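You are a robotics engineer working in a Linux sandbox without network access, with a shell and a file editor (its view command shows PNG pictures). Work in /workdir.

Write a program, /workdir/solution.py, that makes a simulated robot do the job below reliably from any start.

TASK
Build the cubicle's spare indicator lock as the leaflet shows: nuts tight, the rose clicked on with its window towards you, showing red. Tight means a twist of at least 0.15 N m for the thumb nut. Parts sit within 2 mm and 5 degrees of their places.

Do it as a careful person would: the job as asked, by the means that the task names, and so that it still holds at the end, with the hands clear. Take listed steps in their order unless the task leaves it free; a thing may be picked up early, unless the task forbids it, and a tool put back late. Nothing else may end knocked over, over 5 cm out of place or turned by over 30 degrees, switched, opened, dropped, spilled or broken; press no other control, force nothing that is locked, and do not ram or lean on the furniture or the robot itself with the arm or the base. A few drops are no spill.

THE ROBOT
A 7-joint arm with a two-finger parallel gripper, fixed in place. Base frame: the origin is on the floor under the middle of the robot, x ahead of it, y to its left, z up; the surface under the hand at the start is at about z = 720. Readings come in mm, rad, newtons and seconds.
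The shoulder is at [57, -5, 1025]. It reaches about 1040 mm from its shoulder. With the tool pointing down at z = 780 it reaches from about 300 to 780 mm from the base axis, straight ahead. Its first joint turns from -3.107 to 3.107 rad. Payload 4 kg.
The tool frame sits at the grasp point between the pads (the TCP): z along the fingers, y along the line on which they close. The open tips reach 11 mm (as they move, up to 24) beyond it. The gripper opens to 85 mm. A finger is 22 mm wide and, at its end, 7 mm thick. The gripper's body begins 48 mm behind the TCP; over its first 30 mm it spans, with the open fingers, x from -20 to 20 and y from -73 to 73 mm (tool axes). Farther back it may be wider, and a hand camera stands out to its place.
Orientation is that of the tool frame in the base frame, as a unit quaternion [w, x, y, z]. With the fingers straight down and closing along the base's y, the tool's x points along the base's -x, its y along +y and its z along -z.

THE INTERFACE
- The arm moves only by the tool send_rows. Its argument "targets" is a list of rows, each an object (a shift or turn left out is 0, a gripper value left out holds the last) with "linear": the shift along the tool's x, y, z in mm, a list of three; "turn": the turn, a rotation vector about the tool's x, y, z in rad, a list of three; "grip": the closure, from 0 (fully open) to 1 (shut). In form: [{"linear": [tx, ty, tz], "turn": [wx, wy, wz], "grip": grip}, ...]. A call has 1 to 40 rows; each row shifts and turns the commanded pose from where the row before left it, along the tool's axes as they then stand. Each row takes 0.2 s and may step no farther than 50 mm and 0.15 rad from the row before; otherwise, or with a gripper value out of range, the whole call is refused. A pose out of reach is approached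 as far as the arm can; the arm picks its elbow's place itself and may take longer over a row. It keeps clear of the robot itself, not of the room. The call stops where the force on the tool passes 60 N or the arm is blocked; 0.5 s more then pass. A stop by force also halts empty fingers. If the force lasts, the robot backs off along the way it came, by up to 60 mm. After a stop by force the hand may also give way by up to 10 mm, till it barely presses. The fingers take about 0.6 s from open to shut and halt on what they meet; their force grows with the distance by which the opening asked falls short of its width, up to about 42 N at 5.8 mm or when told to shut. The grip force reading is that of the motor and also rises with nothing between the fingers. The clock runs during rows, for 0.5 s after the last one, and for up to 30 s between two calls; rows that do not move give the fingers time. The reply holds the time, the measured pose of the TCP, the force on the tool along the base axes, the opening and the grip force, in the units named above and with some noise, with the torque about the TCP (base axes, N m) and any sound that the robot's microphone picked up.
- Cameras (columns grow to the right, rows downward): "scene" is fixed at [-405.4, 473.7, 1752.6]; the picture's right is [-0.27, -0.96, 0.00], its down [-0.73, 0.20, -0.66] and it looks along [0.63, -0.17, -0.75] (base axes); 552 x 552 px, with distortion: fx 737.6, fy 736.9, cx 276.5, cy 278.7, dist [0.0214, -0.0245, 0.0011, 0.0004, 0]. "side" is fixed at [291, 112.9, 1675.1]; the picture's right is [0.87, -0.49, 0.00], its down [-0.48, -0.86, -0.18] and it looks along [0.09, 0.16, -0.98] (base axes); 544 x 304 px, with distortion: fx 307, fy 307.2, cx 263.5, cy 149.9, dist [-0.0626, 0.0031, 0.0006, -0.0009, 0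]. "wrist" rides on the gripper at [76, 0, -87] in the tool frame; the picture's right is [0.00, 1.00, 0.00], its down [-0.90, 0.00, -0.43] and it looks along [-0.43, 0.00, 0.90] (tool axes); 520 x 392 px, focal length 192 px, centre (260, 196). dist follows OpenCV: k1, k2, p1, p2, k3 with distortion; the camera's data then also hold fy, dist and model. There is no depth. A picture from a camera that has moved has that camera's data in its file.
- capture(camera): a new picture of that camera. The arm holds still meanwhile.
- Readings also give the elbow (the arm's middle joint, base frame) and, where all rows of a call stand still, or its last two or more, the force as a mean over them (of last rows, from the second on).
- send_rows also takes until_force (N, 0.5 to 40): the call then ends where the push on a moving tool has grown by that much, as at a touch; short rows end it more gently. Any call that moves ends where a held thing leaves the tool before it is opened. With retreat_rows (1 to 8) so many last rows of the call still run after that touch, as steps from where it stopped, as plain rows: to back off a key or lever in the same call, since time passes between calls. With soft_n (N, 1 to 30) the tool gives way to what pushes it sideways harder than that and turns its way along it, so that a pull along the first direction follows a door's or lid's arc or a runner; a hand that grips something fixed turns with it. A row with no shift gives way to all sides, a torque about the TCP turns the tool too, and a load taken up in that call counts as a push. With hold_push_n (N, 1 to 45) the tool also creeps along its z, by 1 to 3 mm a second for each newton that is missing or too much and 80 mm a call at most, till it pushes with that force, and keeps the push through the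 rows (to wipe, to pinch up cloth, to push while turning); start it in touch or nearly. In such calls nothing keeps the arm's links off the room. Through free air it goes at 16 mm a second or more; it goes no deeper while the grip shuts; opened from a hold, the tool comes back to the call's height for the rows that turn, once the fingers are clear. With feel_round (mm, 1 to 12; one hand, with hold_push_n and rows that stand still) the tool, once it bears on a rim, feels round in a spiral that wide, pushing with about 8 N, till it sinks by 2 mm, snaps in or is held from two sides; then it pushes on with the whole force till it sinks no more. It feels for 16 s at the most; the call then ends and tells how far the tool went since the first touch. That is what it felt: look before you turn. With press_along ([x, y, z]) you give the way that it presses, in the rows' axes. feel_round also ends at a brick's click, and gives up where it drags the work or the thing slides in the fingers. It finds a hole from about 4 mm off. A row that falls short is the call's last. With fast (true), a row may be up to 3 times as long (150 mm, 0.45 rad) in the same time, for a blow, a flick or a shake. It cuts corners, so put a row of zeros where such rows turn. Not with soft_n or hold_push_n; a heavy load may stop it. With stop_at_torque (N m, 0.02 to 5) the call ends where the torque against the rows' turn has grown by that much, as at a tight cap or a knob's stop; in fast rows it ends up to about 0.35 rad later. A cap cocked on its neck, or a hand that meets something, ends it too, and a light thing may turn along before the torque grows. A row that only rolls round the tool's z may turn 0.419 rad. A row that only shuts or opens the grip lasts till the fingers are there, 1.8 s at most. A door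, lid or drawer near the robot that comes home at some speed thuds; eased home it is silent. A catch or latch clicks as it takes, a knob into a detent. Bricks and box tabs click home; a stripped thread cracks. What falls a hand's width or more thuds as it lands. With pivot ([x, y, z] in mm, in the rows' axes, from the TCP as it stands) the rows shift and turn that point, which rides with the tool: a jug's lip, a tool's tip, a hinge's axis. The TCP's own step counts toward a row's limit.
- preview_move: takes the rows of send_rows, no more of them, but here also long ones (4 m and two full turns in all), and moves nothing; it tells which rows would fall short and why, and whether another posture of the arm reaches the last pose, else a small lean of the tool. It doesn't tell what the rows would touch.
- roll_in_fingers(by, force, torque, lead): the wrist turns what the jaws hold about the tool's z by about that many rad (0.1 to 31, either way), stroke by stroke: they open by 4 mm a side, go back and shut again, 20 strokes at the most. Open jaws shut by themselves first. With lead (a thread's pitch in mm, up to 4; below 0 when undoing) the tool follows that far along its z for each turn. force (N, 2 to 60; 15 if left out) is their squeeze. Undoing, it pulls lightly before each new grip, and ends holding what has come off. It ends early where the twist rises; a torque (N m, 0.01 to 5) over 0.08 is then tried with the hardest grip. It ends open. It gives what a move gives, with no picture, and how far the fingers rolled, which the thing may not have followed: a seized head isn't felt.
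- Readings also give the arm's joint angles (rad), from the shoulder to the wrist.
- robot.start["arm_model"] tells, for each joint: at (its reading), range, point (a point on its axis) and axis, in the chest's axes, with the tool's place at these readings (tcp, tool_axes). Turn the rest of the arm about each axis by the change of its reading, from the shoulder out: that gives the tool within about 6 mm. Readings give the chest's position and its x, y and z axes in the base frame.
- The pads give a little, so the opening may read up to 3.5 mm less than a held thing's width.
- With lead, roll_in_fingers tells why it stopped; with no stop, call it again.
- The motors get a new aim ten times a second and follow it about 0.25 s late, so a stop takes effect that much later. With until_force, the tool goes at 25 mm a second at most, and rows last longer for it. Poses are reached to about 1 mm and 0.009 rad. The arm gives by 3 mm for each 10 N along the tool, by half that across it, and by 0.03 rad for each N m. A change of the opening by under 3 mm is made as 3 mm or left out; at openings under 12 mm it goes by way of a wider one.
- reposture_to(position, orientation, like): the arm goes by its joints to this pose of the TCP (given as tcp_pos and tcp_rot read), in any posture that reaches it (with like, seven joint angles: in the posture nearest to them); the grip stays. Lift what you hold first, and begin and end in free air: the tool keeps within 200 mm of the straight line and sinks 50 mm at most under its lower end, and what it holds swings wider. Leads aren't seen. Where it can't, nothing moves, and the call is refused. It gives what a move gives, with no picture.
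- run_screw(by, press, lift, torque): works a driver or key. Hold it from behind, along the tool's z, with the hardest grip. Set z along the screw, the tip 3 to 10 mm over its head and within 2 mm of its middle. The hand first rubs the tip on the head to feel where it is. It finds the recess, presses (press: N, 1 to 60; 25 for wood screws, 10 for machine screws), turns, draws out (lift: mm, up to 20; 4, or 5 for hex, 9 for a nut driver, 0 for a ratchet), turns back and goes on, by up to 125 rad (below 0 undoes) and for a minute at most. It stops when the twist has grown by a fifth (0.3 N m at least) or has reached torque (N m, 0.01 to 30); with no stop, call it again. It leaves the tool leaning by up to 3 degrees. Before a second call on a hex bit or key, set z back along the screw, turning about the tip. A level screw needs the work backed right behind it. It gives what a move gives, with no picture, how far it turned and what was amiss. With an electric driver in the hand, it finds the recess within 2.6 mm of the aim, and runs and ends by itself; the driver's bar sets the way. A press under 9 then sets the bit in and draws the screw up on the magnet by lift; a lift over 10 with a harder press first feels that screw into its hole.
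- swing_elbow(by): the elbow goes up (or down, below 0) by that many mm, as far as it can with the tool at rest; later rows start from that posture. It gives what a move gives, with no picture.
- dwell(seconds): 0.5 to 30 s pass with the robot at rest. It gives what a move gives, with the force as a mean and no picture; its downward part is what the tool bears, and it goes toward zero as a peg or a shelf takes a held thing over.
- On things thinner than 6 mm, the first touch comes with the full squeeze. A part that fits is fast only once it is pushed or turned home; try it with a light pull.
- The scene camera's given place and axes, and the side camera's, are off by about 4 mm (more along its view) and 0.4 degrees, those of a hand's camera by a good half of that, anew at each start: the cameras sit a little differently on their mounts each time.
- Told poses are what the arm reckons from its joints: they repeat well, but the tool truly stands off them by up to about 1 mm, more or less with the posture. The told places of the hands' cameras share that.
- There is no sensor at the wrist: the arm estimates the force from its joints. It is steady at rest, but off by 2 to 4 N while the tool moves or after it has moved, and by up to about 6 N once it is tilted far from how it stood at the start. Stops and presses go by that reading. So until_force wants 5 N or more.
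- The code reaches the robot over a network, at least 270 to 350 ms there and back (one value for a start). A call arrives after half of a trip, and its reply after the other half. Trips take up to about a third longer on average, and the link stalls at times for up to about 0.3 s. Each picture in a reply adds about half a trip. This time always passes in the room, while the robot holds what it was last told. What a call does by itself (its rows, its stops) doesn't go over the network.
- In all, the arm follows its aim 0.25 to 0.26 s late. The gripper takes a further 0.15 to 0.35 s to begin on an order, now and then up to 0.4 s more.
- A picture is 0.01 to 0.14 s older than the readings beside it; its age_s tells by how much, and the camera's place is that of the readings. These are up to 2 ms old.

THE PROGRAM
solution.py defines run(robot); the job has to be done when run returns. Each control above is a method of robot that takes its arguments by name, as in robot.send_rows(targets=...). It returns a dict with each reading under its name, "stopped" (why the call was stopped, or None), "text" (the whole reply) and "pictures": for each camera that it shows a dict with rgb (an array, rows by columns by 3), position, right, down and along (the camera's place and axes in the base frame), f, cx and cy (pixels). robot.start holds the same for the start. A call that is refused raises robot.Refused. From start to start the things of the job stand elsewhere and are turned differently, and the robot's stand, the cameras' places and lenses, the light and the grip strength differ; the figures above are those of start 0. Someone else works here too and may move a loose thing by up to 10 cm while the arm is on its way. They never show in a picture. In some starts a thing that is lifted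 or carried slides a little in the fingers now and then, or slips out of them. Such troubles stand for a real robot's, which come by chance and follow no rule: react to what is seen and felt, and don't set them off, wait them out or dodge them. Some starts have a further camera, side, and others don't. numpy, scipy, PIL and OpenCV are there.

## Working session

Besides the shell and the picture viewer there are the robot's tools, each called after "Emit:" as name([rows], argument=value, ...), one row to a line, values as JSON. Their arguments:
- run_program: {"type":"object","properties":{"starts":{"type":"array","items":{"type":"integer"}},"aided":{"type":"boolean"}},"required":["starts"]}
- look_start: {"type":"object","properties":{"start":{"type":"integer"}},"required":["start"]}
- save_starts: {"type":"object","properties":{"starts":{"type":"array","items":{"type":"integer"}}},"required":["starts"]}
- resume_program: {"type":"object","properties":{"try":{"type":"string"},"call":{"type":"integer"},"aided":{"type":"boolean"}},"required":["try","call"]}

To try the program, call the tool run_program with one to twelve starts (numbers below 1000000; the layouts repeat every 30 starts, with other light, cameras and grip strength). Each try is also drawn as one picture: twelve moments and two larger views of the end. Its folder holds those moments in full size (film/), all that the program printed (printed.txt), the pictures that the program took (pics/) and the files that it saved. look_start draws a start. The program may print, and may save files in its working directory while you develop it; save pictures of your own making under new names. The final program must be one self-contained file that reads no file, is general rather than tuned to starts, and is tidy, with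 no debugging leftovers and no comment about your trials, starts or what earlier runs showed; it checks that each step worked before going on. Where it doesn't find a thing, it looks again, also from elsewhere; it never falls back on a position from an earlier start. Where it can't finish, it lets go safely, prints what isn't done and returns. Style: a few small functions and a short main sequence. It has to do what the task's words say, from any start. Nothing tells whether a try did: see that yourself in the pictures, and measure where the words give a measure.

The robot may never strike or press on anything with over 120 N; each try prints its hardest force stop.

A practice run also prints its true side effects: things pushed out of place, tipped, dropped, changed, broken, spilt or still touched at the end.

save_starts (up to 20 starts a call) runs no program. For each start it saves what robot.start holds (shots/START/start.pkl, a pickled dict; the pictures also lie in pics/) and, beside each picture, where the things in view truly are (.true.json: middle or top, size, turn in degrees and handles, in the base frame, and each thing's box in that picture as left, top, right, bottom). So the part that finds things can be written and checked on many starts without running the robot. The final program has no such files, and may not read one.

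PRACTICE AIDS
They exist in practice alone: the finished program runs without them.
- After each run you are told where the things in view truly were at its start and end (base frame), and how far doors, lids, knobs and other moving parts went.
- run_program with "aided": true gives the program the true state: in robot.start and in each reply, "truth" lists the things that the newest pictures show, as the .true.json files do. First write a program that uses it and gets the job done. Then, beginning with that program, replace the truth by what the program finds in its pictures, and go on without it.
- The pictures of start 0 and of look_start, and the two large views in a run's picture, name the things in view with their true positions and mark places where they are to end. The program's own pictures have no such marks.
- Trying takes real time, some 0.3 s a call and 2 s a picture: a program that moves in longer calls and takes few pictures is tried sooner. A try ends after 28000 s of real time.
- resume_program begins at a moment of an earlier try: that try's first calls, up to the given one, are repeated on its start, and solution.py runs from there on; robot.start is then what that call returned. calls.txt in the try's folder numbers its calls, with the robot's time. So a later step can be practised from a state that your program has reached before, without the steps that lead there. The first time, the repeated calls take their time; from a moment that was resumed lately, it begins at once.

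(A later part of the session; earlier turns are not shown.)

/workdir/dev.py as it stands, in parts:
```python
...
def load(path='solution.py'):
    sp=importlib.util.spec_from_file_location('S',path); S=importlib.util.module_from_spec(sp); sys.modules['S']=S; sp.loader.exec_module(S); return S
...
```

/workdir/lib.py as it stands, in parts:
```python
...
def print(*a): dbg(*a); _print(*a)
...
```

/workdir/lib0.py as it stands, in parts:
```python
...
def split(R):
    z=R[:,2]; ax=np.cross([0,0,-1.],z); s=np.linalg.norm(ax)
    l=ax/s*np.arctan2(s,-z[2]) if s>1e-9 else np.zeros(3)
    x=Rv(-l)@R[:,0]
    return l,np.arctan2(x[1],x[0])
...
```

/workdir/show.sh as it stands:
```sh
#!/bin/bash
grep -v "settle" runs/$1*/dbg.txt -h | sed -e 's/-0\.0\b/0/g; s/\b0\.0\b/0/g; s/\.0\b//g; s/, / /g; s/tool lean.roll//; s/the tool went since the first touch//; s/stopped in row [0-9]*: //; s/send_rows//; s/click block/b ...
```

```bash
cd /workdir; ./show.sh 015_start32; ./show.sh 015_start50
```

```text
== [] t 0 call 0
   !call 1  5.3 [494.6 281.6 1009.7] 85.2  ['out of reach approached as far as the arm can: row 18 (row 18: joint 1 at its end (1 is at the shoulder); short by 22 mm and 0.14 rad)']
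Trouble: the move ended early: out of reach.
   !call 4  9.9 [493.6 279.6 1033.6] 85.2  ['out of reach approached as far as the arm can: row 3 (row 3: joint 1 at its end (1 is at the shoulder); short by 28 mm and 0.14 rad)']
== [] t 9.9 call 4
   !call 5  12 [493.6 279.6 1033.6] 85.2  ['out of reach approached as far as the arm can: row 3 (row 3: joint 1 at its end (1 is at the shoulder); short by 26 mm and 0.122 rad)']
Trouble: the move ended early: out of reach.
   !call 7  14.4 [493.6 278.6 1045.4] 85.2  ['out of reach approached as far as the arm can: row 3 (row 3: joint 1 at its end (1 is at the shoulder); short by 6 mm and 0 rad)']
== [] t 14.4 call 7
   !call 8  16.4 [494.7 279.6 1044] 85.2  ['out of reach approached as far as the arm can: row 3 (row 3: joint 1 at its end (1 is at the shoulder); short by 30 mm and 0.122 rad)']
Trouble: the move ended early: out of reach.
   !call 10  18.9 [494.7 278.6 1056.1] 85.2  ['out of reach approached as far as the arm can: row 3 (row 3: joint 1 at its end (1 is at the shoulder); short by 6 mm and 0 rad)']
== [] t 18.9 call 10
   !call 11  20.9 [495.9 279.7 1054.3] 85.2  ['out of reach approached as far as the arm can: row 3 (row 3: joint 1 at its end (1 is at the shoulder); short by 33 mm and 0.105 rad)']
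Trouble: the move ended early: out of reach.
   !call 13  23.3 [495.7 278.2 1066.9] 85.2  ['out of reach approached as far as the arm can: row 3 (row 3: joint 1 at its end (1 is at the shoulder); short by 7 mm and 0 rad)']
Not fitted: block hub bar cover left nut right nut disc rose.
== [] t 0 call 0
rough case [4.8 47.3 3.7 0 0.2 0.2] 0.37
mount [2.5 -2.1 3.3 0 -0.1 0.2] cover [312 303.2 736.6 0 0.2 135] 0.2 [0.47 0.49 0.49 0.48 0.45]
rough case [4.8 49.4 -0.7 0 0 -0.3] 0.54
  case 2 [-0.1 0.1 0 0 0 0] 0.59
board [384.5 336.2 728.3 0 0 -45] [4.4 -0.9 0 0 0 -0.3] 0.55 case [0.1 50.4 0 0 0 0]
bias [ 0.8 -0.8  0.7]
  find disc True 0.59 [280.5 -135.9 -3.2 0 -0.2 124.3]
  find left nut True 0.64 [165.8 -74.9 -0.2 -0.1 -0.1 149]
  find right nut True 0.33 [-245.2 -143.7 3.3 0 0 -179]
  find hub True 0.26 [90.3 -140.7 -8.7 -0.1 0 -155]
  find rose True 0.59 [147.9 3.3 0.2 -0.2 -0.8 123.3]
  find bar True 0.48 [-130.8 3.6 -0.4 0 -0.2 65]
  find block True 0.68 [-298.5 -24.8 -9.5 0.8 -0.1 178.4]
  find hub False 0.4 [79.6 -139.4 2.6 -34.6 77.2 -40.2]
== ['block'] t 77 call 32
  examine block 0.62 [-298 -24.6 -8.9 -0.3 -0.5 179]
  plan block cost 0.58 seats True room 1.5 w 30 grasp [ 4.   0.  31.9] lean 0  [[0 54] [0 -94]]
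  pregrasp [0.2 0.3 0 0 0 0.7] 0.62
  gripped 30 29 [0 0.2 0 0 0 0.1]
  held 30 [0.1 0.1 0 0 0 0.4] 0.51 [-1.5 0.1 1 0 2 0] 0.55 true [-0.6 0.1 0.4] T0
  case 1 [-0.2 0.4 0 0 0 -0.2] 0.58
  lowered [-0.1 0.2 0.6 0 -0.1 -0.1] [-0.9 0.4 1.7] True
    at [-0.1 0.2 0.6 0 -0.1 -0.1]
    at [-0.1 0.2 0.6 0 -0.1 -0.1]
  case 2 [-0.2 -0.1 0.1 0 0 0.1] 0.55
  sits block [0.4 0.1 -0.1 -0.2 -0.1 -0.1] 0.65 0.65
== ['hub'] t 152.4 call 60
  examine hub 0.28 [88.7 -138.3 -10.3 -0.1 -0.3 -91] 0.35 [86.4 -150.2 7.8 -100.2 69.3 35.9]
Trouble: there is no way to grip the hub.
== ['hub'] t 180 call 69
  examine hub 0.26 [90.9 -138.6 -7.6 -0.2 0 -120.4] 0.31 [89.4 -148.5 13.3 -69.6 115.5 55.9]
Trouble: there is no way to grip the hub.
== ['hub'] t 203.7 call 78
  examine hub 0.25 [89.6 -138 -10.2 -0.1 -0.2 -104.9] 0.34 [84.2 -148.5 7.4 -120 -52.8 -60.2]
Trouble: there is no way to grip the hub.
== ['hub'] t 228 call 87
  examine hub 0.25 [90.2 -138.8 -11.7 0 -0.1 -108.4] 0.36 [89.4 -150.3 7.6 -79.7 -95.4 -59]
Trouble: there is no way to grip the hub.
== ['hub'] t 252.6 call 96
  examine hub 0.26 [90 -139 -6.5 -0.1 0.2 -146.7] 0.36 [88.1 -149.8 9.7 -73.2 -115.3 -67]
Trouble: there is no way to grip the hub.
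== ['hub'] t 276.5 call 105
  examine hub 0.25 [88.9 -139 -9.3 -0.1 -0.1 -124.1] 0.35 [96.6 -143 -0.5 69 -40.9 -151.7]
  plan hub cost 3.48 seats False room 3.4 w 15.6 grasp [-3.7  6.4 34.8] lean 15  [[42 -126] [15 -116]]
  pregrasp [-0.2 -0.4 0 0 0 -0.6] 0.26
   !call 119  313.1 [339.4 188 753.7] 0  ['heard: thud']
  gripped 0 21.8 [1 1.3 -0.7 -0.2 0.3 0.3]
Trouble: the fingers did not close on the hub as planned.
   !call 120  314.6 [340.2 188.6 752.5] 5.9  ['heard: thud thud']
== ['hub'] t 325.6 call 123
  examine hub
Trouble: the hub is not where it was.
== ['hub'] t 348.5 call 132
  case 8 [0.2 -0.2 0.1 0 0 -0.1] 0.52
    resync [0.3 -2.5 -0.4 0.4 -0.2 -0.2]
  case 2 [0.1 0.2 -0.1 0 0 0] 0.6
  find right nut True 0.3 [-244.4 -144.5 1.6 0.1 -0.1 -83]
  find hub True 0.28 [-246.4 -153.1 -9.8 -0.1 0.1 32.9]
  find right nut False 0.39 [-246.4 -154.9 0.4 -28.9 -51.9 -134.5]
  find hub False 0.4 [-249.9 -127.8 20.3 37.2 52.3 -30.5]
  examine hub 0.20 [-250.6 -142.2 1.2 68.7 -12.3 80.4]
Trouble: the hub is not where it was.
== ['hub'] t 440.4 call 162
  case 8 [0 -0.2 0.1 0 0 0] 0.51
  case 2 [-0.3 0.1 -0.2 0 0 0] 0.58
  find hub True 0 False
  find hub False 0.02 [-97.4 -137.1 0.1 12 80.3 -149.7]
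Trouble: the hub is not to be seen.
== ['hub'] t 494.8 call 185
  case 8 [0.4 -0.2 0 0 0.1 -0.1] 0.5
  case 2 [-0.2 0.3 -0.1 0 -0.1 0.1] 0.59
  find hub True 0 False
  find hub False 0.38 [-250.3 -132.3 15.2 39.5 41.9 -11.1]
  examine hub 0.19 [-246.8 -151.4 -5.5 0 0.1 37.7]
Trouble: the hub is not where it was.
Not fitted: hub bar cover left nut right nut disc rose.
```

```bash
cd /workdir; ./show.sh 015_start82 | tail -n +13
```

```text
  find bar True 0.62 [-172.9 -26 -1.7 -1 -0.3 10.7]
  find block True 0.52 [-264.5 -66.1 -1.3 -0.1 -0.2 9.4]
== ['block'] t 81.2 call 32
  examine block 0.60 [-264.7 -65.7 -0.4 0.3 -0.1 9.2]
  plan block cost 0.46 seats True room 1.5 w 30 grasp [ 0.   0.  31.9] lean 0  [[0 -97] [0 -85]]
  pregrasp [0.3 0.1 0 0 0 -0.5] 0.7
  gripped 30 41.5 [-0.3 0.7 0.5 -0.1 0 -0.1]
  held 30 [-0.5 0 0 0 0 -0.2] 0.50 [-1.9 0 0.2 0 3.1 -0.6] 0.53 true [-0.4 0 -1.1] T0
  case 1 [-0.2 0.1 0 0 -0.1 0] 0.56
  lowered [0 0 0.5 0 -0.2 0.4] [-3.1 -2.8 4] False
    at [0 0 0.5 0 -0.2 0.4]
    at [0 0 0.5 0 -0.2 0.4]
  case 2 [0.2 0 -0.7 0 -0.2 0] 0.55
  sits block [-0.2 0.1 -0.2 -0.4 -0.7 -0.3] 0.6 0.6
== ['hub'] t 147.2 call 59
  examine hub 0.56 [-219.7 -113.7 -0.2 0.2 0 -61.3]
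  plan hub cost 0.00 seats True room 5.2 w 15.6 grasp [ 0.   0.  34.1] lean 0  [[0 16] [0 96]]
  pregrasp [0.2 0 0 0 0 0.9] 0.56
  gripped 15.8 41.5 [-0.2 -0.1 -0.3 0.1 -0.1 -0.3]
  held 15.8 [0.1 0 0 0 0 -2.1] 0.42 [0 -0.1 -0.6 0 1.3 2.1] 0.42 true [0.3 -0.5 0.2] T1
  case 1 [0 0 0 0 0 -0.1] 0.56
  lowered [-0.2 0 0.4 -0.1 0.1 0] [-1.2 0.4 4.9] False
    at [-0.2 0 0.4 -0.1 0.1 0]
    at [-0.2 0 0.4 -0.1 0.1 0]
  case 2 [-0.1 -0.1 0.1 0 -0.1 0] 0.57
  sits hub [0.2 0.4 0.8 1 -1.5 -3.2] 0.35 0.41
== ['bar'] t 207.6 call 87
  examine bar 0.58 [-173.2 -25.5 -0.4 -0.2 -0.6 11.3]
  plan bar cost 0.32 seats True room 4.5 w 15.8 grasp [-5.   0.  32.1] lean 0  [[0 94] [0 100]]
  pregrasp [0.2 -0.1 0 0 -0.1 0.4] 0.56
  gripped 15.8 41.7 [0.3 0.6 0 0 0.4 -0.1]
  held 15.8 [0.1 -0.2 0 0.1 0 0.4] 0.48 [1.6 0 -2.4 0 -2.9 0.1] 0.50 true [0 -0.7 0.4] T2
  case 1 [0.2 0 0 0 -0.1 0] 0.62
  lowered [0.3 0.1 0.9 0.9 -0.2 -0.1] [-1.6 0.2 3.3] False
    at [0.3 0.1 0.9 0.9 -0.2 -0.1]
    at [0.3 0.1 0.9 0.9 -0.2 -0.1]
   !call 111  257.6 [655.6 418.8 798.7] 18.8 the held thing left the tool []
Trouble: the move ended early: the held thing left the tool; the commanded pose is now the measured one.
== ['bar'] t 260.7 call 113
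  examine bar 0.51 [38.6 46.2 13.2 0.5 -0.1 -1] 0.51 [38.7 46.6 13.4 2 -0.7 -0.6]
  plan bar cost 0.49 seats True room 2.3 w 15.8 grasp [-3.   0.  33.6] lean 0  [[0 99] [0 100]]
  pregrasp [0 -0.2 0 0 0 0.1] 0.56
  gripped 15.8 41.8 [0.2 -0.1 0.1 -0.2 -0.2 -0.1]
  held 15.8 [0.2 -0.2 0 0.1 0 0.7] 0.49 [1.7 0 -3.1 0 -1.8 0.3] 0.51 true [0.5 0 -0.1] T2
  case 1 [0.2 -0.9 0 0 0 -1.2] 0.34
  lowered [0.4 0.3 13.5 0.9 -0.3 0] [-0.2 -1 0] True
    at [0.4 0.3 13.5 0.9 -0.3 0]
   !call 133  326.9 [654 414 776.5] 15.8 SANK []
    pressed 8 {'feel_round': 1.5} [-1.6 -1 1] SANK; the commanded pose is now the measured one [': [-3 -2.8 -13.7]']
    eased [-1.7 -1 0.6] [-0.1 0.1 0 0 0 0]
    at [-0.3 -3.9 0 0.7 0.5 -2.1]
  case 2 [0.2 -0.5 0.3 0 0 -0.7] 0.32
  sits bar [0.7 -1.6 -1.7 0.3 -2 -2.3] 0.31 0.31
Trouble: the bar does not sit right.
== ['bar'] t 346.3 call 143
    resync [-0.2 -1.9 -2.5 0.3 0.1 0]
    resync [-0.4 -0.6 2.6 -0.1 -0.4 -0.2]
  examine bar 0.53 [38 45.8 13.3 0.3 -0.1 -1.9] 0.52 [38 46.1 13.4 1.4 -0.3 -1.8]
  plan bar cost 0.48 seats True room 2.1 w 15.8 grasp [-3.   0.  33.6] lean 0  [[0 98] [0 99]]
  pregrasp [-0.1 0 0 0 0 -0.2] 0.54
  gripped 15.8 41.6 [-0.2 -0.2 -0.2 -0.1 0 0.3]
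  held 15.8 [0.4 -0.2 0 0.1 0 0.6] 0.50 [3.4 -0.1 -0.9 0 -12.5 -0.1] 0.55 true [0.1 -0.2 0] T1
  case 1 [0.2 -0.2 0 0 0 -0.3] 0.38
  lowered [0 0.3 12.7 1.1 -0.3 -0.4] [-1.2 0.3 1.2] True
    at [0 0.3 12.7 1.1 -0.3 -0.4]
    pressed 8 {'feel_round': 1.5} [-4.5 -0.3 7.5] None [': [-0.3 0.3 -0.3]']
    eased [-2.7 0.1 3.8] [-0.1 0 -0.2 0.1 0.3 -0.1]
    at [-0.5 0.4 12.5 1.3 -0.2 -0.2]
    resync [0.4 -0.3 3.2 0.3 0.3 -0.2]
  held 15.8 [0.3 -0.1 0 0.1 0 0.6] 0.46 [3.8 0 -0.9 0 -14.4 0] 0.55 true [0.3 -0.4 0.2] T0
  case 1 [-0.3 0.3 0 0 0 -0.2] 0.39
  lowered [0.3 0.3 13.3 0.7 -0.3 0.1] [-1.5 -1.2 0.5] True
    at [0.3 0.3 13.3 0.7 -0.3 0.1]
    pressed 8 {'feel_round': 2} [0 -0.3 4.4] None [': [2.2 -2.2 -0.3]']
    eased [1 -0.4 3.7] [-0.2 -0.4 0 0.1 0 -1]
    at [3.7 0 12.6 1 -0.5 -0.2]
    resync [-0.9 -1.9 5 0.4 0.6 -1.3]
  held 15.8 [0.3 -0.1 0 0 0 0.4] 0.44 [2.7 0.1 -3.8 0 -4.5 -0.2] 0.44 true [-0.6 -0.2 0.1] T1
  case 1 [-0.1 0.1 0 0 0 0] 0.32
  lowered [0.4 0.7 13.4 1.1 -0.4 -0.2] [-0.3 -0.8 1.8] True
    at [0.4 0.7 13.4 1.1 -0.4 -0.2]
   !call 181  458.1 [656.7 411.1 781.1] 15.8 SANK []
    pressed 8 {'feel_round': 3} [-2.1 -0.9 2] SANK; the commanded pose is now the measured one [': [-0.8 -4.7 -9.1]']
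    eased [-2.6 -0.4 0.4] [0.6 -0.2 0.4 0.2 0.1 0]
    at [2.7 -2.9 3.6 1.6 -0.4 -1.6]
  case 2 [0.1 0 -0.1 0 0 -0.1] 0.32
  sits bar [1.4 -1.4 1.2 -1.3 -0.1 -1] 0.3 0.3
Trouble: the bar does not sit right.
== ['bar'] t 477.4 call 191
  examine bar 0.56 [40.5 46.1 13.6 0.4 -0.8 -0.2]
  plan bar cost 0.45 seats True room 2.4 w 15.8 grasp [-5.   0.  33.6] lean 0  [[0 100] [0 99]]
  pregrasp [0.3 -0.1 0 0 0 0.2] 0.57
  gripped 15.8 41.9 [-0.3 -0.3 0 -0.1 0.2 0.2]
  held 15.8 [0.6 -0.2 0 0.1 0 0.5] 0.51 [4.3 -0.1 1.3 0 -17.5 0.1] 0.58 true [0.2 0.1 0.4] T1
  case 1 [0.2 0.1 0 0 0 0] 0.37
  lowered [-0.1 0.8 14.1 0.6 -0.1 -0.4] [-1.1 -1.5 0.8] True
    at [-0.1 0.8 14.1 0.6 -0.1 -0.4]
    pressed 8 {'feel_round': 1.5} [-3.4 -2.7 8.5] None [': [-0.2 0.4 -0.9]']
    eased [-0.6 -0.7 4.5] [0.1 -0.1 -0.1 0.1 0.2 -0.5]
    at [-0.6 1 13.1 0.9 -0.3 0]
    resync [1.9 -0.1 2.8 0.2 0.3 -0.5]
  held 15.8 [0.1 -0.2 0 0.1 0 0.4] 0.42 [3.4 -0.1 -0.9 0 -11.6 -0.1] 0.52 true [0.4 -0.6 0] T1
  case 1 [-0.1 0.4 0 0 0 0.1] 0.38
  lowered [0 0.7 13.1 0.9 -0.4 -0.2] [-1.8 -0.8 0.3] True
    at [0 0.7 13.1 0.9 -0.4 -0.2]
   !call 225  565.6 [652.7 416.2 776.8] 15.8 SANK []
    pressed 8 {'feel_round': 2} [-1.5 -0.2 1.2] SANK; the commanded pose is now the measured one [': [-3.2 -1.6 -13.1]']
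    eased [-1.9 0.1 0.7] [0 0 0 0 0 0]
    at [-1.7 -2.8 -0.1 0.6 0.5 -0.4]
  case 2 [0 -0.1 -0.1 0 0 0.1] 0.33
  sits bar [-0.5 -1.4 -1.5 0.6 -1.4 -1.8] 0.32 0.32
Trouble: the bar does not sit right.
== ['bar'] t 585.5 call 235
    resync [1.3 -1.3 2.2 -0.2 0.4 -0.3]
  examine bar 0.52 [36.9 45.8 13.8 0 -0.5 -1.5] 0.52 [36.9 45.8 13.8 0.1 -0.7 -1.5]
  plan bar cost 0.31 seats True room 2.8 w 15.8 grasp [-3.   0.  33.6] lean 0  [[0 98] [0 99]]
  pregrasp [0.1 0.1 0 0 0 -0.4] 0.58
  gripped 15.8 42 [-0.4 0.7 -0.2 -0.2 -0.3 0.3]
   !call 251  625.2 [653.8 415.3 797.2] 0 the held thing left the tool []
Trouble: the move ended early: the held thing left the tool; the commanded pose is now the measured one.
== ['bar'] t 628.5 call 253
  case 8 [-0.1 -2.5 0 0 -0.1 -0.2] 0.47
  case 2 [0 0.2 0.5 0 0 0] 0.58
  find bar True 0.35 [-227.5 -154.3 -6.5 1.4 0 0.2]
  examine bar 0.26 [-238.5 -142.7 -7.5 -0.1 0.2 -1.6] 0.40 [-237.1 -148.5 1 -82.9 2.7 3.2]
Trouble: there is no way to grip the bar.
== ['bar'] t 711.4 call 283
  examine bar 0.22 [-251.3 -141.4 -9.3 0.1 0.2 -1.6] 0.41 [-240.5 -136.4 -3.5 79.2 -1 1.1]
Trouble: there is no way to grip the bar.
== ['bar'] t 740.7 call 292
    resync [-1 -1.8 1.7 0 -0.3 -0.1]
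  examine bar 0.26 [-250.7 -141.2 -9 0.3 0.3 -2] 0.42 [-242.4 -136.5 -3.5 0.5 115.1 -137.9]
Trouble: there is no way to grip the bar.
== ['bar'] t 769.5 call 301
  examine bar 0.21 [-261.8 -141.6 -9.6 0 0.2 -1.5] 0.44 [-229.4 -136.1 -2.7 0.3 114.6 -138.1]
Trouble: there is no way to grip the bar.
== ['bar'] t 800.6 call 310
  examine bar 0.23 [-248.2 -141.2 -9.1 0.2 0.5 -1.7] 0.42 [-234.5 -136.4 -3.7 0.7 113.9 -138.6]
Trouble: there is no way to grip the bar.
Not fitted: bar cover left nut right nut disc rose.
```

```bash
cd /workdir; ./show.sh 015_start36 | grep -v -E "^    at|pregrasp" | cut -c1-190
```

```text
== [] t 0 call 0
rough case [-1.2 48 -1.4 0.8 -0.1 0] 0.35
mount [-0.8 -0.1 0 -0.2 0 0] cover [366.2 319.2 736.3 -0.1 0 -44.7] 0.4 [0.7  0.67 0.71 0.72 0.64]
rough case [-0.9 47.1 -1.1 0.3 -0.1 -0.3] 0.52
  case 2 [0.1 0 0.5 0.1 0 0] 0.58
board [418.8 372.7 728.4 0 0 -44.9] [-2 -2.9 0 0 0 -0.4] 0.46 case [0.9 50 0 0 0 0.1]
bias [ 1.3 -0.5  0.6]
  find disc True 0.67 [100.9 -128 0 0.1 0.4 103.3]
  find left nut True 0.62 [-190.2 -127.6 -0.5 0.3 0 60.9]
  find right nut True 0.7 [102.9 -63.2 -0.9 -0.4 0.5 -131.1]
  find hub True 0.31 [7.7 -151.4 -8.4 0 0.1 16.4]
  find rose True 0.59 [147.7 97 0.1 0.7 -0.2 -1.9]
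  find bar True 0.48 [-143.6 46.8 0.4 -0.4 -0.7 -41]
  find block True 0.58 [-148.3 -96 -0.4 0.3 0.2 154]
== ['block'] t 78.2 call 32
  examine block 0.60 [-148.5 -96 -0.4 0.1 -0.2 154.2]
  plan block cost 0.46 seats True room 1.5 w 30 grasp [ 0.   0.  31.9] lean 0  [[0 44] [0 -94]]
  gripped 30 28 [-0.2 -0.2 -0.2 -0.2 0 0]
  held 30 [-0.1 0 0 0 0 0] 0.59 [0.2 0 0 0 -0.9 0.1] 0.59 true [0.7 0.2 -0.7] T0
  case 1 [-0.2 0.1 0 0 0 0] 0.54
  lowered [-0.2 0.4 -0.1 0.1 0 0.2] [-2 -1.1 3.4] False
  case 2 [-0.1 -0.2 -0.4 0 0 -0.1] 0.55
  sits block [0.2 -0.1 0.4 -0.1 -0.5 0.2] 0.67 0.67
== ['hub'] t 144.5 call 61
  examine hub 0.26 [6.1 -157.4 -13.1 0.3 0.1 26.3] 0.42 [5.6 -145.7 0.3 90.9 28.4 -10.9]
  plan hub cost 8.55 seats False room 3.5 w 15.6 grasp [-10.7  18.5  17.1] lean 95  [[5 9] [5 -12]]
  gripped 15.5 27.8 [0.4 0.4 -2.3 0.2 0.2 0.2]
  lowered [-0.8 0.6 -0.2 -0.1 -0.3 -0.2] [-1.2 -0.4 0.5] True
== ['hub'] t 199.8 call 84
  examine hub 0.25 [-184.2 -15.7 -2 0.1 -0.1 39.4] 0.45 [-187.7 -4.8 9 93.5 17.3 2.3]
  plan hub cost 5.41 seats False room 0.6 w 15.6 grasp [-5.5 20.4 24.9] lean 50  [[45 -8] [50 55]]
  gripped 16 28.4 [-0.1 0 0 0 0.2 -0.2]
  lowered [0.5 0.6 4.4 -0.5 -0.7 0] [-0.9 2.7 2.1] True
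== ['hub'] t 254.7 call 105
  examine hub 0.48 [-182.8 -19.7 0 0 0.1 62.5] 0.48 [-183.1 -19.6 0 0.7 0.7 61.8]
  plan hub cost 0.00 seats True room 4.9 w 15.6 grasp [ 0.   0.  34.1] lean 0  [[0 -49] [0 -92]]
  gripped 16 27.7 [-0.5 -0.5 -0.4 0.6 -0.4 -0.2]
  held 16 [-0.1 0 0 0 0 1.3] 0.35 [-1.2 0 0.7 0 1.8 1.6] 0.37 true [0.6 0.1 0.2] T1
  case 1 [-0.3 -0.1 0 0 0 0] 0.56
  lowered [-0.2 0.1 0.5 0 0.9 0.1] [0.5 -0.3 0.4] True
  case 2 [0.1 0 -0.3 0 0 0] 0.54
  sits hub [-0.4 0.8 0.5 1.4 1.3 0.1] 0.35 0.42
== ['bar'] t 317.1 call 134
  examine bar 0.53 [-142.8 47 0 0.8 -0.6 -40.7] 0.53 [-142.7 47.2 0 1.8 -0.9 -40.7]
  plan bar cost 0.15 seats True room 2.8 w 15.8 grasp [-3.   0.  32.1] lean 0  [[0 34] [0 93]]
  gripped 16 27.8 [-0.1 -0.5 0.6 -0.1 -0.2 0.3]
  held 16 [0 -0.3 0 0.1 0 0.1] 0.42 [-0.5 -0.4 1.2 0.1 -1.6 0] 0.42 true [-0.7 -0.6 0.4] T1
  case 1 [0 0 0 0 0 0] 0.59
  lowered [0.1 -0.6 1.8 0 -0.1 -0.2] [-0.4 0.3 1.8] True
  case 2 [0.1 0 0.2 0 0 0] 0.56
  sits bar [0.3 -0.5 0.8 -0.1 -0.6 0.3] 0.52 0.52
== ['cover'] t 382.9 call 159
  examine cover 0.63 [0.6 -74.9 7.6 -0.6 -0.1 0.1]
  plan cover cost 0.04 seats True room 3.5 w 56 grasp [ 0.   0.  16.1] lean 0  [[0 -91] [0 -91]]
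  gripped 56 27.8 [-0.4 -0.3 0.4 -0.1 0.3 -0.1]
  held 56 [0 0 0 0 0.1 0] 0.51 [-0.2 0 0.7 0 0.8 0.1] 0.54 true [0.6 0.5 -0.1] T0
  case 1 [-1.7 0.2 0 0 0.1 -0.1] 0.35
  lowered [0.5 0 3.8 -0.2 0 0.1] [1.8 -0.5 1] True
  case 2 [1.1 -0.2 -0.6 0 -0.1 0.1] 0.53
  sits cover [-0.6 0 0.9 0.8 -0.1 0.1] 0.62 0.62
== ['left nut'] t 443.1 call 188
  examine left nut
Trouble: the left nut is not where it was.
== ['left nut'] t 465.6 call 197
    resync [-0.8 1.3 2.8 0.1 0.7 -0.4]
    resync [-0.4 2.1 3.9 0.2 -0.6 0.2]
  case 8 [-0.2 0.3 0.6 0 0 0] 0.41
  case 2 [0.2 -0.2 -0.5 0 -0.1 0.1] 0.51
  find left nut True 0.74 [-197.3 -50.6 -1.2 -0.1 0.6 12.9]
  examine left nut 0.64 [-197.4 -50.8 -0.6 0.2 -0.1 72.9]
  plan left nut cost 0.06 seats True room 2.9 w 20 grasp [ 0.   0.  27.5] lean 0  [[0 94] [0 39]]
  gripped 20.9 27.7 [0 -0.5 0.6 0.3 -0.1 0.2]
   !call 233  532.8 [324.9 453.5 797.1] 0 the held thing left the tool []
Trouble: the move ended early: the held thing left the tool; the commanded pose is now the measured one.
== ['left nut'] t 535.9 call 235
  case 8 [-0.3 0.3 0.6 -0.1 0.1 0] 0.42
  case 2 [0.6 -0.2 -0.7 0 -0.1 -0.1] 0.51
  find left nut True 0.66 [-149.4 -32.2 -0.9 0 0.1 104.9]
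  examine left nut 0.66 [-149.5 -32.6 -0.7 -0.2 -0.6 176.9]
  plan left nut cost 0.07 seats True room 4.3 w 20 grasp [ 0.  0. 29.] lean 0  [[0 -6] [0 -111]]
  gripped 20.9 27.7 [-0.5 -0.4 0 -0.1 0.1 0.2]
  held 20.9 [-0.2 -0.1 0 0 0 -0.1] 0.40 [1.5 0 -0.8 0 -2.5 0] 0.43 true [0.5 0.5 -0.5] T0
  case 1 [-0.2 0.2 0 0 0 0] 0.54
  lowered [-0.4 0.3 -1 0 0.1 -0.1] [-1 0.4 5.2] False
  case 2 [0.2 -0.4 0.4 0 0.2 0.2] 0.48
  sits left nut [-0.4 0.3 -1.3 2.5 -0.6 0] 0.49 0.6
  rolled [-1.2 -0.7 2 -0.6 -0.1 0] 14.992 None 708
  rolled [-0.2 0.4 1.7 -0.7 -0.1 0] 14.661 None 769.8
  rolled [-0.7 0.2 0.8 0 0 0] 8.744 TWIST 834.4
  case 2 [-0.4 0.3 -0.1 0 0 -0.3] 0.44
  sits left nut [0.2 0.1 -6.1 -1.2 -1 0] 0.47 0.57
== ['right nut'] t 845.6 call 303
  examine right nut 0.67 [102.6 -63.3 -0.3 -0.1 0.1 40.9]
  plan right nut cost 0.04 seats True room 3.2 w 20 grasp [ 0.   0.  27.5] lean 0  [[0 -112] [0 -131]]
  gripped 20.9 28.2 [0.1 0.4 0.6 0 -0.2 0]
  held 20.9 [0.1 0 0 0 0 0] 0.40 [-1.4 0 0.1 0 4 0] 0.47 true [0 -0.4 0.1] T0
  case 1 [-0.4 -0.4 0 0 0 0.1] 0.55
  lowered [0.2 -0.4 -0.5 -0.1 -0.2 0.3] [-0.9 -1 5.5] False
  case 2 [0.1 -0.3 0.4 0 0 0.1] 0.52
  sits right nut [0.3 0.2 -1 -0.6 -0.3 0] 0.51 0.59
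  rolled [0.2 0.1 2.2 -0.2 -0.5 0] 14.992 None 962
  rolled [0.8 -0.1 1 0.2 -0.2 0] 14.312 None 1023.7
  rolled [0 0 1.4 0.3 0 0] 9.111 TWIST 1080.7
  case 2 [0.2 0.1 -0.1 0 0 -0.1] 0.56
  sits right nut [0.2 0.1 -5.8 -1.3 -0.2 0] 0.51 0.57
== ['disc'] t 1092 call 344
  examine disc 0.66 [100.5 -128.1 -0.2 0.3 -0.2 103.3]
  plan disc cost 0.00 seats True room 4.9 w 34 grasp [ 0.  0. 33.] lean 0  [[0 27] [0 -92]]
  gripped 34 27.5 [-0.2 0.2 -0.4 0.1 0.1 0.3]
  held 34 [-0.3 0 0 0 0 0] 0.45 [0 0 1.5 0 -3.3 0] 0.45 true [0.1 0.1 -0.7] T2
  case 1 [0.1 0.2 0 0 0.1 0.1] 0.52
  lowered [-0.1 0.2 0.8 0.1 0.1 0.1] [-0.4 0.5 1.2] True
  case 2 [0 0.1 -0.1 0 0 0.1] 0.56
  sits disc [0.3 0.5 0.3 0.8 -0.6 0.2] 0.64 0.64
== ['rose'] t 1149.6 call 371
  examine rose 0.61 [147.9 96.8 -0.2 0.4 -0.1 -1.2]
  plan rose cost 0.04 seats True room 3.9 w 48 grasp [ 0.   0.  25.1] lean 0  [[0 -78] [0 -92]]
  gripped 47.6 28.5 [0.4 0.2 0 0 -0.1 0.3]
  held 47.6 [-1.5 0.2 0 0 0.1 1.9] 0.35 [0 0 -3.3 0 0 -0.6] 0.53 true [-0.1 -0.2 -4.2] T0
Trouble: the rose has slid in the fingers.
  lowered [0.3 -0.2 4.6 -0.1 0 -0.2] [0.5 0.4 0.1] True
== ['rose'] t 1198.8 call 395
  examine rose 0.63 [148.5 96.9 -0.1 0.4 -0.1 -1.6]
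  plan rose cost 0.04 seats True room 4 w 48 grasp [ 0.   0.  25.1] lean 0  [[0 -79] [0 -92]]
  gripped 47.6 27.6 [0.3 -0.4 -0.7 -0.3 0 -0.2]
  held 47.6 [0.5 0 0 0 0.4 -0.1] 0.51 [-0.1 0 0.9 0 0.3 0.3] 0.56 true [0.7 0 0.3] T0
  case 1 [-0.1 0 0 0 0.1 0.1] 0.51
  lowered [0.5 0.7 2.8 0 -0.1 0] [0.5 1.4 2.5] True
   !call 415  1242.7 [447 416.5 780.3] 47.6  ['heard: snap']
    pressed 30 {} [-7.3 -7.6 29.8] None []
    eased [-0.1 0.1 2.3] [0 0 -0.1 0 0 0]
  case 2 [0 0.2 0 0 0 -0.1] 0.56
  sits rose [0.7 0.7 0.9 -0.2 -0.4 -0.6] 0.61 0.61
The lock is assembled.
```

```bash
cd /workdir; ./show.sh 015_start31 | grep -v -E "^    at|pregrasp" | cut -c1-190 | head -90; python3 - <<'E'
import pickle,glob,numpy as np
for f in sorted(glob.glob('shots/*/start.pkl'),key=lambda f:int(f.split('/')[1])):
    s=pickle.load(open(f,'rb')); print(f.split('/')[1],np.round(s['tcp_pos']).tolist(),np.round(s['joint angles'],1).tolist(),np.round(s['elbow']).tolist())
E
```

```text
== [] t 0 call 0
rough case [-1.1 47.9 0 -0.1 0.2 0.6] 0.32
mount [-0.6 -0.5 4.8 0 0.1 0.1] cover [472.7 424.1 736.3 -0.3 0 -44.8] 0.44 [0.66 0.68 0.68 0.67 0.6 ]
rough case [0.5 46.5 -1.6 -1.2 0.1 0] 0.39
  case 2 [0 0.4 0.7 0 -0.1 0] 0.53
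board [526 476.2 728 0 0 -44.9] [1.3 -3.4 0 0 0 -0.2] 0.54 case [-1 50.2 0 0 0 0.1]
bias [1.2 0.6 1. ]
  find disc True 0.57 [187.4 -37.8 -0.2 0.2 -0.4 -141.3]
  find left nut True 0.68 [235.2 -32.8 -0.5 -0.1 0 20.9]
  find right nut True 0.62 [169.6 -126.8 -0.4 0.1 0.1 -35.1]
  find hub True 0.35 [-254.7 -46.1 -0.7 -0.2 -0.5 33.9]
  find rose True 0.57 [217.3 83 0.6 -0.4 -0.2 89.9]
  find bar True 0.36 [-185.8 40.7 0.4 0.2 -0.3 11]
  find block True 0.53 [-117.9 -86.8 0 -0.3 0 -64.6]
== ['block'] t 82.1 call 32
  examine block 0.62 [-117.9 -86.6 0.1 -0.1 -0.3 -64.4]
  plan block cost 0.46 seats True room 1.5 w 30 grasp [ 0.   0.  31.9] lean 0  [[0 14] [0 87]]
  gripped 30 30.8 [-0.5 0.1 0.1 0.1 0.1 -0.1]
  held 30 [-0.6 0.1 0 0 0 0.1] 0.59 [-1.5 0 1 0 0.6 0.2] 0.62 true [0.5 0 -0.6] T0
  case 1 [0.4 0.2 0 0 -0.1 0.1] 0.43
  lowered [0 0.5 0.6 0.1 0 0.1] [-0.9 -2.3 4.8] False
  case 2 [0.1 -0.1 0 0 0 -0.2] 0.49
  sits block [0.5 0.2 0.4 0 -1.2 0.3] 0.6 0.6
== ['hub'] t 148.4 call 60
  examine hub 0.52 [-254.9 -45.7 0.1 0 0.3 34.8] 0.51 [-255.1 -45.8 0.1 0.1 1.1 34.3]
  plan hub cost 0.00 seats True room 4.7 w 15.6 grasp [ 0.   0.  34.1] lean 0  [[0 -78] [0 -92]]
  gripped 16 31.3 [0.4 0.3 -1 0.1 0.1 0]
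  held 15.5 [-0.2 0 0 0 0 -1] 0.20 [-1.5 0.1 0.6 -0.1 2.8 1.8] 0.23 true [0.2 1.4 -0.1] T1
Trouble: the hub has slid in the fingers.
  lowered [-0.6 0 3.7 0.2 0.2 -0.1] [1.1 -2 1.4] True
== ['hub'] t 205.9 call 84
  examine hub 0.49 [-255.6 -45.5 0.6 0.1 0.5 24.6] 0.49 [-255.9 -45.5 0.6 0.1 1.6 24.4]
  plan hub cost 0.00 seats True room 4.7 w 15.6 grasp [ 0.   0.  34.1] lean 0  [[0 -88] [0 -92]]
  gripped 16 30.8 [0 0.6 -0.1 0.2 0 -0.2]
  held 16 [0.2 0 0 0 0 -1.3] 0.26 [-0.5 0 0.4 0 1.5 -1.3] 0.26 true [-0.1 0.1 0.7] T0
  case 1 [0 0.1 0 0 0 0] 0.49
  lowered [0 0.2 0.8 0.2 -0.1 0.3] [-0.6 -2.4 4.6] False
  case 2 [-0.1 0.1 0 0 -0.1 0.1] 0.53
  sits hub [-0.3 0.4 0.5 0.7 0.9 1.5] 0.34 0.38
== ['bar'] t 270.5 call 114
  examine bar 0.57 [-185.6 40.7 0.3 0.5 -0.4 10.4]
  plan bar cost 0.38 seats True room 2.8 w 15.8 grasp [-3.   0.  32.1] lean 0  [[0 -95] [0 -88]]
  gripped 16 30.9 [-0.3 0.3 0.7 1.1 0.1 0]
  held 16 [0.2 0 0 0 0 -0.4] 0.43 [-0.1 0.2 1.8 0 -1.7 0.2] 0.46 true [0.3 0.1 0.5] T1
  case 1 [-0.3 -0.5 0 0 0 0.1] 0.41
  lowered [0.1 0.2 1.6 0.1 -0.3 0.3] [-0.4 -1.1 4.3] False
  case 2 [0.1 0.1 0.1 0 -0.1 0] 0.58
  sits bar [-0.5 -0.2 0.7 0 -0.7 0.6] 0.46 0.46
== ['cover'] t 322.6 call 141
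  examine cover 0.58 [-1.2 -74.6 7.9 -0.6 -0.2 0.1]
  plan cover cost 0.04 seats True room 3.5 w 56 grasp [ 0.   0.  16.1] lean 0  [[0 -91] [0 -90]]
  gripped 56 30.7 [-0.5 -0.2 0.2 0 0.1 0]
  held 56 [0.2 0 0 0 0 0] 0.52 [0.3 0 0 0 0 0] 0.52 true [0.3 -0.2 -0.4] T0
  case 1 [-0.3 0.5 0 0 0 -0.5] 0.28
Trouble: the case is not where it was.
  lowered [-0.1 0.7 3.9 0 -0.1 0] [-1.5 -0.1 1.9] True
== ['cover'] t 367.8 call 165
    resync [-0.2 1.9 2.2 0 0.4 0.1]
    resync [-1 -2.2 1.6 0 -0.3 -0.2]
    resync [-2.5 1.4 -1.9 0 0.1 0]
  case 8 [0 0 0 0 0 -0.1] 0.47
    resync [2.6 -1 -0.8 0 0 0]
  case 2 [0 0 -0.2 0 -0.1 0.1] 0.53
  examine cover 0.61 [-1.3 -74.4 7.9 -0.5 -0.1 0.1]
  plan cover cost 0.04 seats True room 3.5 w 56 grasp [ 0.   0.  16.1] lean 0  [[0 -91] [0 -90]]
  gripped 56 30.5 [0.3 -0.6 -0.8 0.2 0 -0.1]
  held 56 [0.5 0 0 0.1 0 0.1] 0.50 [0.5 0 0.3 0 0 0.1] 0.51 true [0.1 0.2 -0.1] T0
  case 1 [-0.3 -0.4 0 0 0 -0.1] 0.39
  lowered [0.3 0.3 2.8 0.1 -0.1 0.1] [-0.5 -1.6 5.2] False
  case 2 [0.1 0.4 -0.4 0 0.1 0.1] 0.49
  sits cover [0.1 -0.3 0.8 0.8 -0.3 -0.1] 0.6 0.6
== ['left nut'] t 468.9 call 214
  examine left nut 0.66 [235.2 -32.7 -0.3 0.2 -0.2 -91.1]
  plan left nut cost 0.04 seats True room 3.2 w 20 grasp [ 0.   0.  27.5] lean 0  [[0 124] [0 -110]]
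  gripped 20.4 30.8 [0.4 0 -0.1 0 -0.4 0.1]
  held 20.4 [0.2 0 0 0 0 0] 0.45 [-0.2 0 0.1 0 0.9 0] 0.45 true [-0.1 0 -0.1] T0
  case 1 [-0.2 0 0 0 -0.1 -0.2] 0.42
  lowered [-0.3 0 -1.1 0.1 -0.1 0.2] [-0.3 -2 2.9] False
  case 2 [0.8 -0.3 0 0 0.2 0] 0.48
  sits left nut [-0.9 0.3 -1.4 2.1 1.3 0] 0.44 0.55
  rolled [-0.7 -0.7 1.7 -0.5 -0.1 0] 14.992 None 594.1
  rolled [-0.8 1.1 1.3 0.1 0.8 0] 14.137 None 658.6
  rolled [-2.3 0.1 0.3 0.2 0.2 0] 9.111 TWIST 724.3
  case 2 [-0.1 0 0.1 0 0 0] 0.45
  sits left nut [-0.5 -0.1 -6.1 -0.5 -3.2 0] 0.42 0.5
== ['right nut'] t 735.2 call 258
  examine right nut 0.64 [169.2 -126.7 -0.2 0 0 -171.1]
  plan right nut cost 0.29 seats True room 3.3 w 20 grasp [-3.  -0.8 28.7] lean 8  [[8 -49] [8 109]]
  gripped 20.9 30.6 [0.9 -0.2 -0.1 -0.1 0 -0.4]
   !call 273  765.6 [570.4 309.4 793.2] 0 the held thing left the tool []
0 [476.0, 69.0, 1041.0] [-0.5, 0.5, -1.1, 1.5, 0.4, 1.4, 2.6] [221.0, -108.0, 1399.0]
1 [283.0, 423.0, 1030.0] [1.2, 0.4, 0.1, 1.4, -0.0, 1.3, 2.1] [135.0, 154.0, 1409.0]
2 [484.0, -96.0, 1078.0] [0.1, 0.3, 0.5, 1.4, -0.2, 1.5, -2.8] [191.0, 11.0, 1424.0]
3 [413.0, 326.0, 1000.0] [0.6, 0.4, -0.1, 1.4, 0.1, 1.3, 2.3] [208.0, 106.0, 1404.0]
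4 [361.0, 286.0, 1032.0] [0.7, 0.3, -0.1, 1.6, 0.0, 1.3, 2.4] [151.0, 68.0, 1430.0]
5 [410.0, 269.0, 1072.0] [0.5, 0.3, -0.2, 1.4, 0.1, 1.4, 2.4] [177.0, 64.0, 1424.0]
6 [543.0, -12.0, 1004.0] [-0.6, 0.6, -0.9, 1.4, 0.5, 1.4, 2.8] [259.0, -134.0, 1371.0]
7 [267.0, 374.0, 1000.0] [1.1, 0.3, -0.0, 1.6, 0.0, 1.2, 2.1] [132.0, 114.0, 1423.0]
8 [540.0, -138.0, 968.0] [0.2, 0.6, 0.8, 1.4, -0.4, 1.3, -2.5] [295.0, 34.0, 1372.0]
9 [484.0, 247.0, 1039.0] [0.3, 0.5, -0.4, 1.3, 0.2, 1.4, 2.5] [248.0, 45.0, 1398.0]
10 [375.0, 265.0, 1022.0] [0.5, 0.3, -0.2, 1.6, 0.1, 1.3, 2.4] [164.0, 54.0, 1429.0]
11 [192.0, 435.0, 1034.0] [1.2, 0.4, -0.0, 1.4, 0.0, 1.3, 1.9] [112.0, 140.0, 1418.0]
12 [378.0, 249.0, 981.0] [0.5, 0.3, -0.2, 1.7, 0.1, 1.1, 2.4] [173.0, 53.0, 1427.0]
13 [486.0, -216.0, 1000.0] [-0.1, 0.5, 0.6, 1.5, -0.3, 1.3, -2.4] [255.0, -22.0, 1397.0]
14 [102.0, 449.0, 1034.0] [1.4, 0.4, -0.0, 1.5, 0.0, 1.3, 1.7] [83.0, 144.0, 1419.0]
15 [455.0, 9.0, 1027.0] [2.2, -0.8, 1.5, 1.7, 0.8, 1.6, 2.3] [242.0, -222.0, 1333.0]
16 [205.0, 412.0, 995.0] [1.2, 0.4, -0.1, 1.6, 0.0, 1.2, 1.9] [121.0, 131.0, 1420.0]
17 [543.0, 8.0, 982.0] [-0.5, 0.7, -1.0, 1.4, 0.5, 1.3, 2.7] [273.0, -137.0, 1361.0]
18 [355.0, 293.0, 1075.0] [0.7, 0.3, -0.1, 1.5, 0.0, 1.4, 2.3] [142.0, 65.0, 1432.0]
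19 [451.0, 88.0, 1029.0] [-0.5, 0.4, -1.1, 1.6, 0.4, 1.3, 2.5] [207.0, -98.0, 1407.0]
20 [118.0, 444.0, 1060.0] [1.4, 0.3, -0.0, 1.4, 0.0, 1.4, 1.7] [85.0, 136.0, 1422.0]
21 [-1.0, 460.0, 1014.0] [1.6, 0.4, -0.1, 1.5, 0.0, 1.3, 1.4] [53.0, 163.0, 1413.0]
22 [474.0, 19.0, 1012.0] [-0.8, 0.8, -1.5, 1.6, 0.8, 1.5, 2.4] [255.0, -208.0, 1334.0]
23 [490.0, 235.0, 989.0] [0.1, 0.5, -0.6, 1.4, 0.3, 1.3, 2.4] [273.0, 25.0, 1387.0]
24 [440.0, 135.0, 1034.0] [-0.4, 0.4, -1.1, 1.6, 0.4, 1.4, 2.4] [213.0, -73.0, 1410.0]
25 [457.0, -50.0, 1078.0] [2.1, -0.8, 1.4, 1.5, 0.8, 1.7, 2.5] [214.0, -242.0, 1333.0]
26 [300.0, 364.0, 992.0] [1.0, 0.4, -0.0, 1.6, 0.0, 1.2, 2.2] [145.0, 117.0, 1420.0]
27 [542.0, -45.0, 1009.0] [0.4, 0.5, 0.8, 1.4, -0.4, 1.3, -2.7] [257.0, 70.0, 1390.0]
28 [513.0, -183.0, 997.0] [0.1, 0.5, 0.7, 1.4, -0.3, 1.3, -2.5] [273.0, 5.0, 1388.0]
29 [520.0, 62.0, 991.0] [-0.4, 0.6, -0.9, 1.5, 0.4, 1.3, 2.6] [259.0, -94.0, 1384.0]
```

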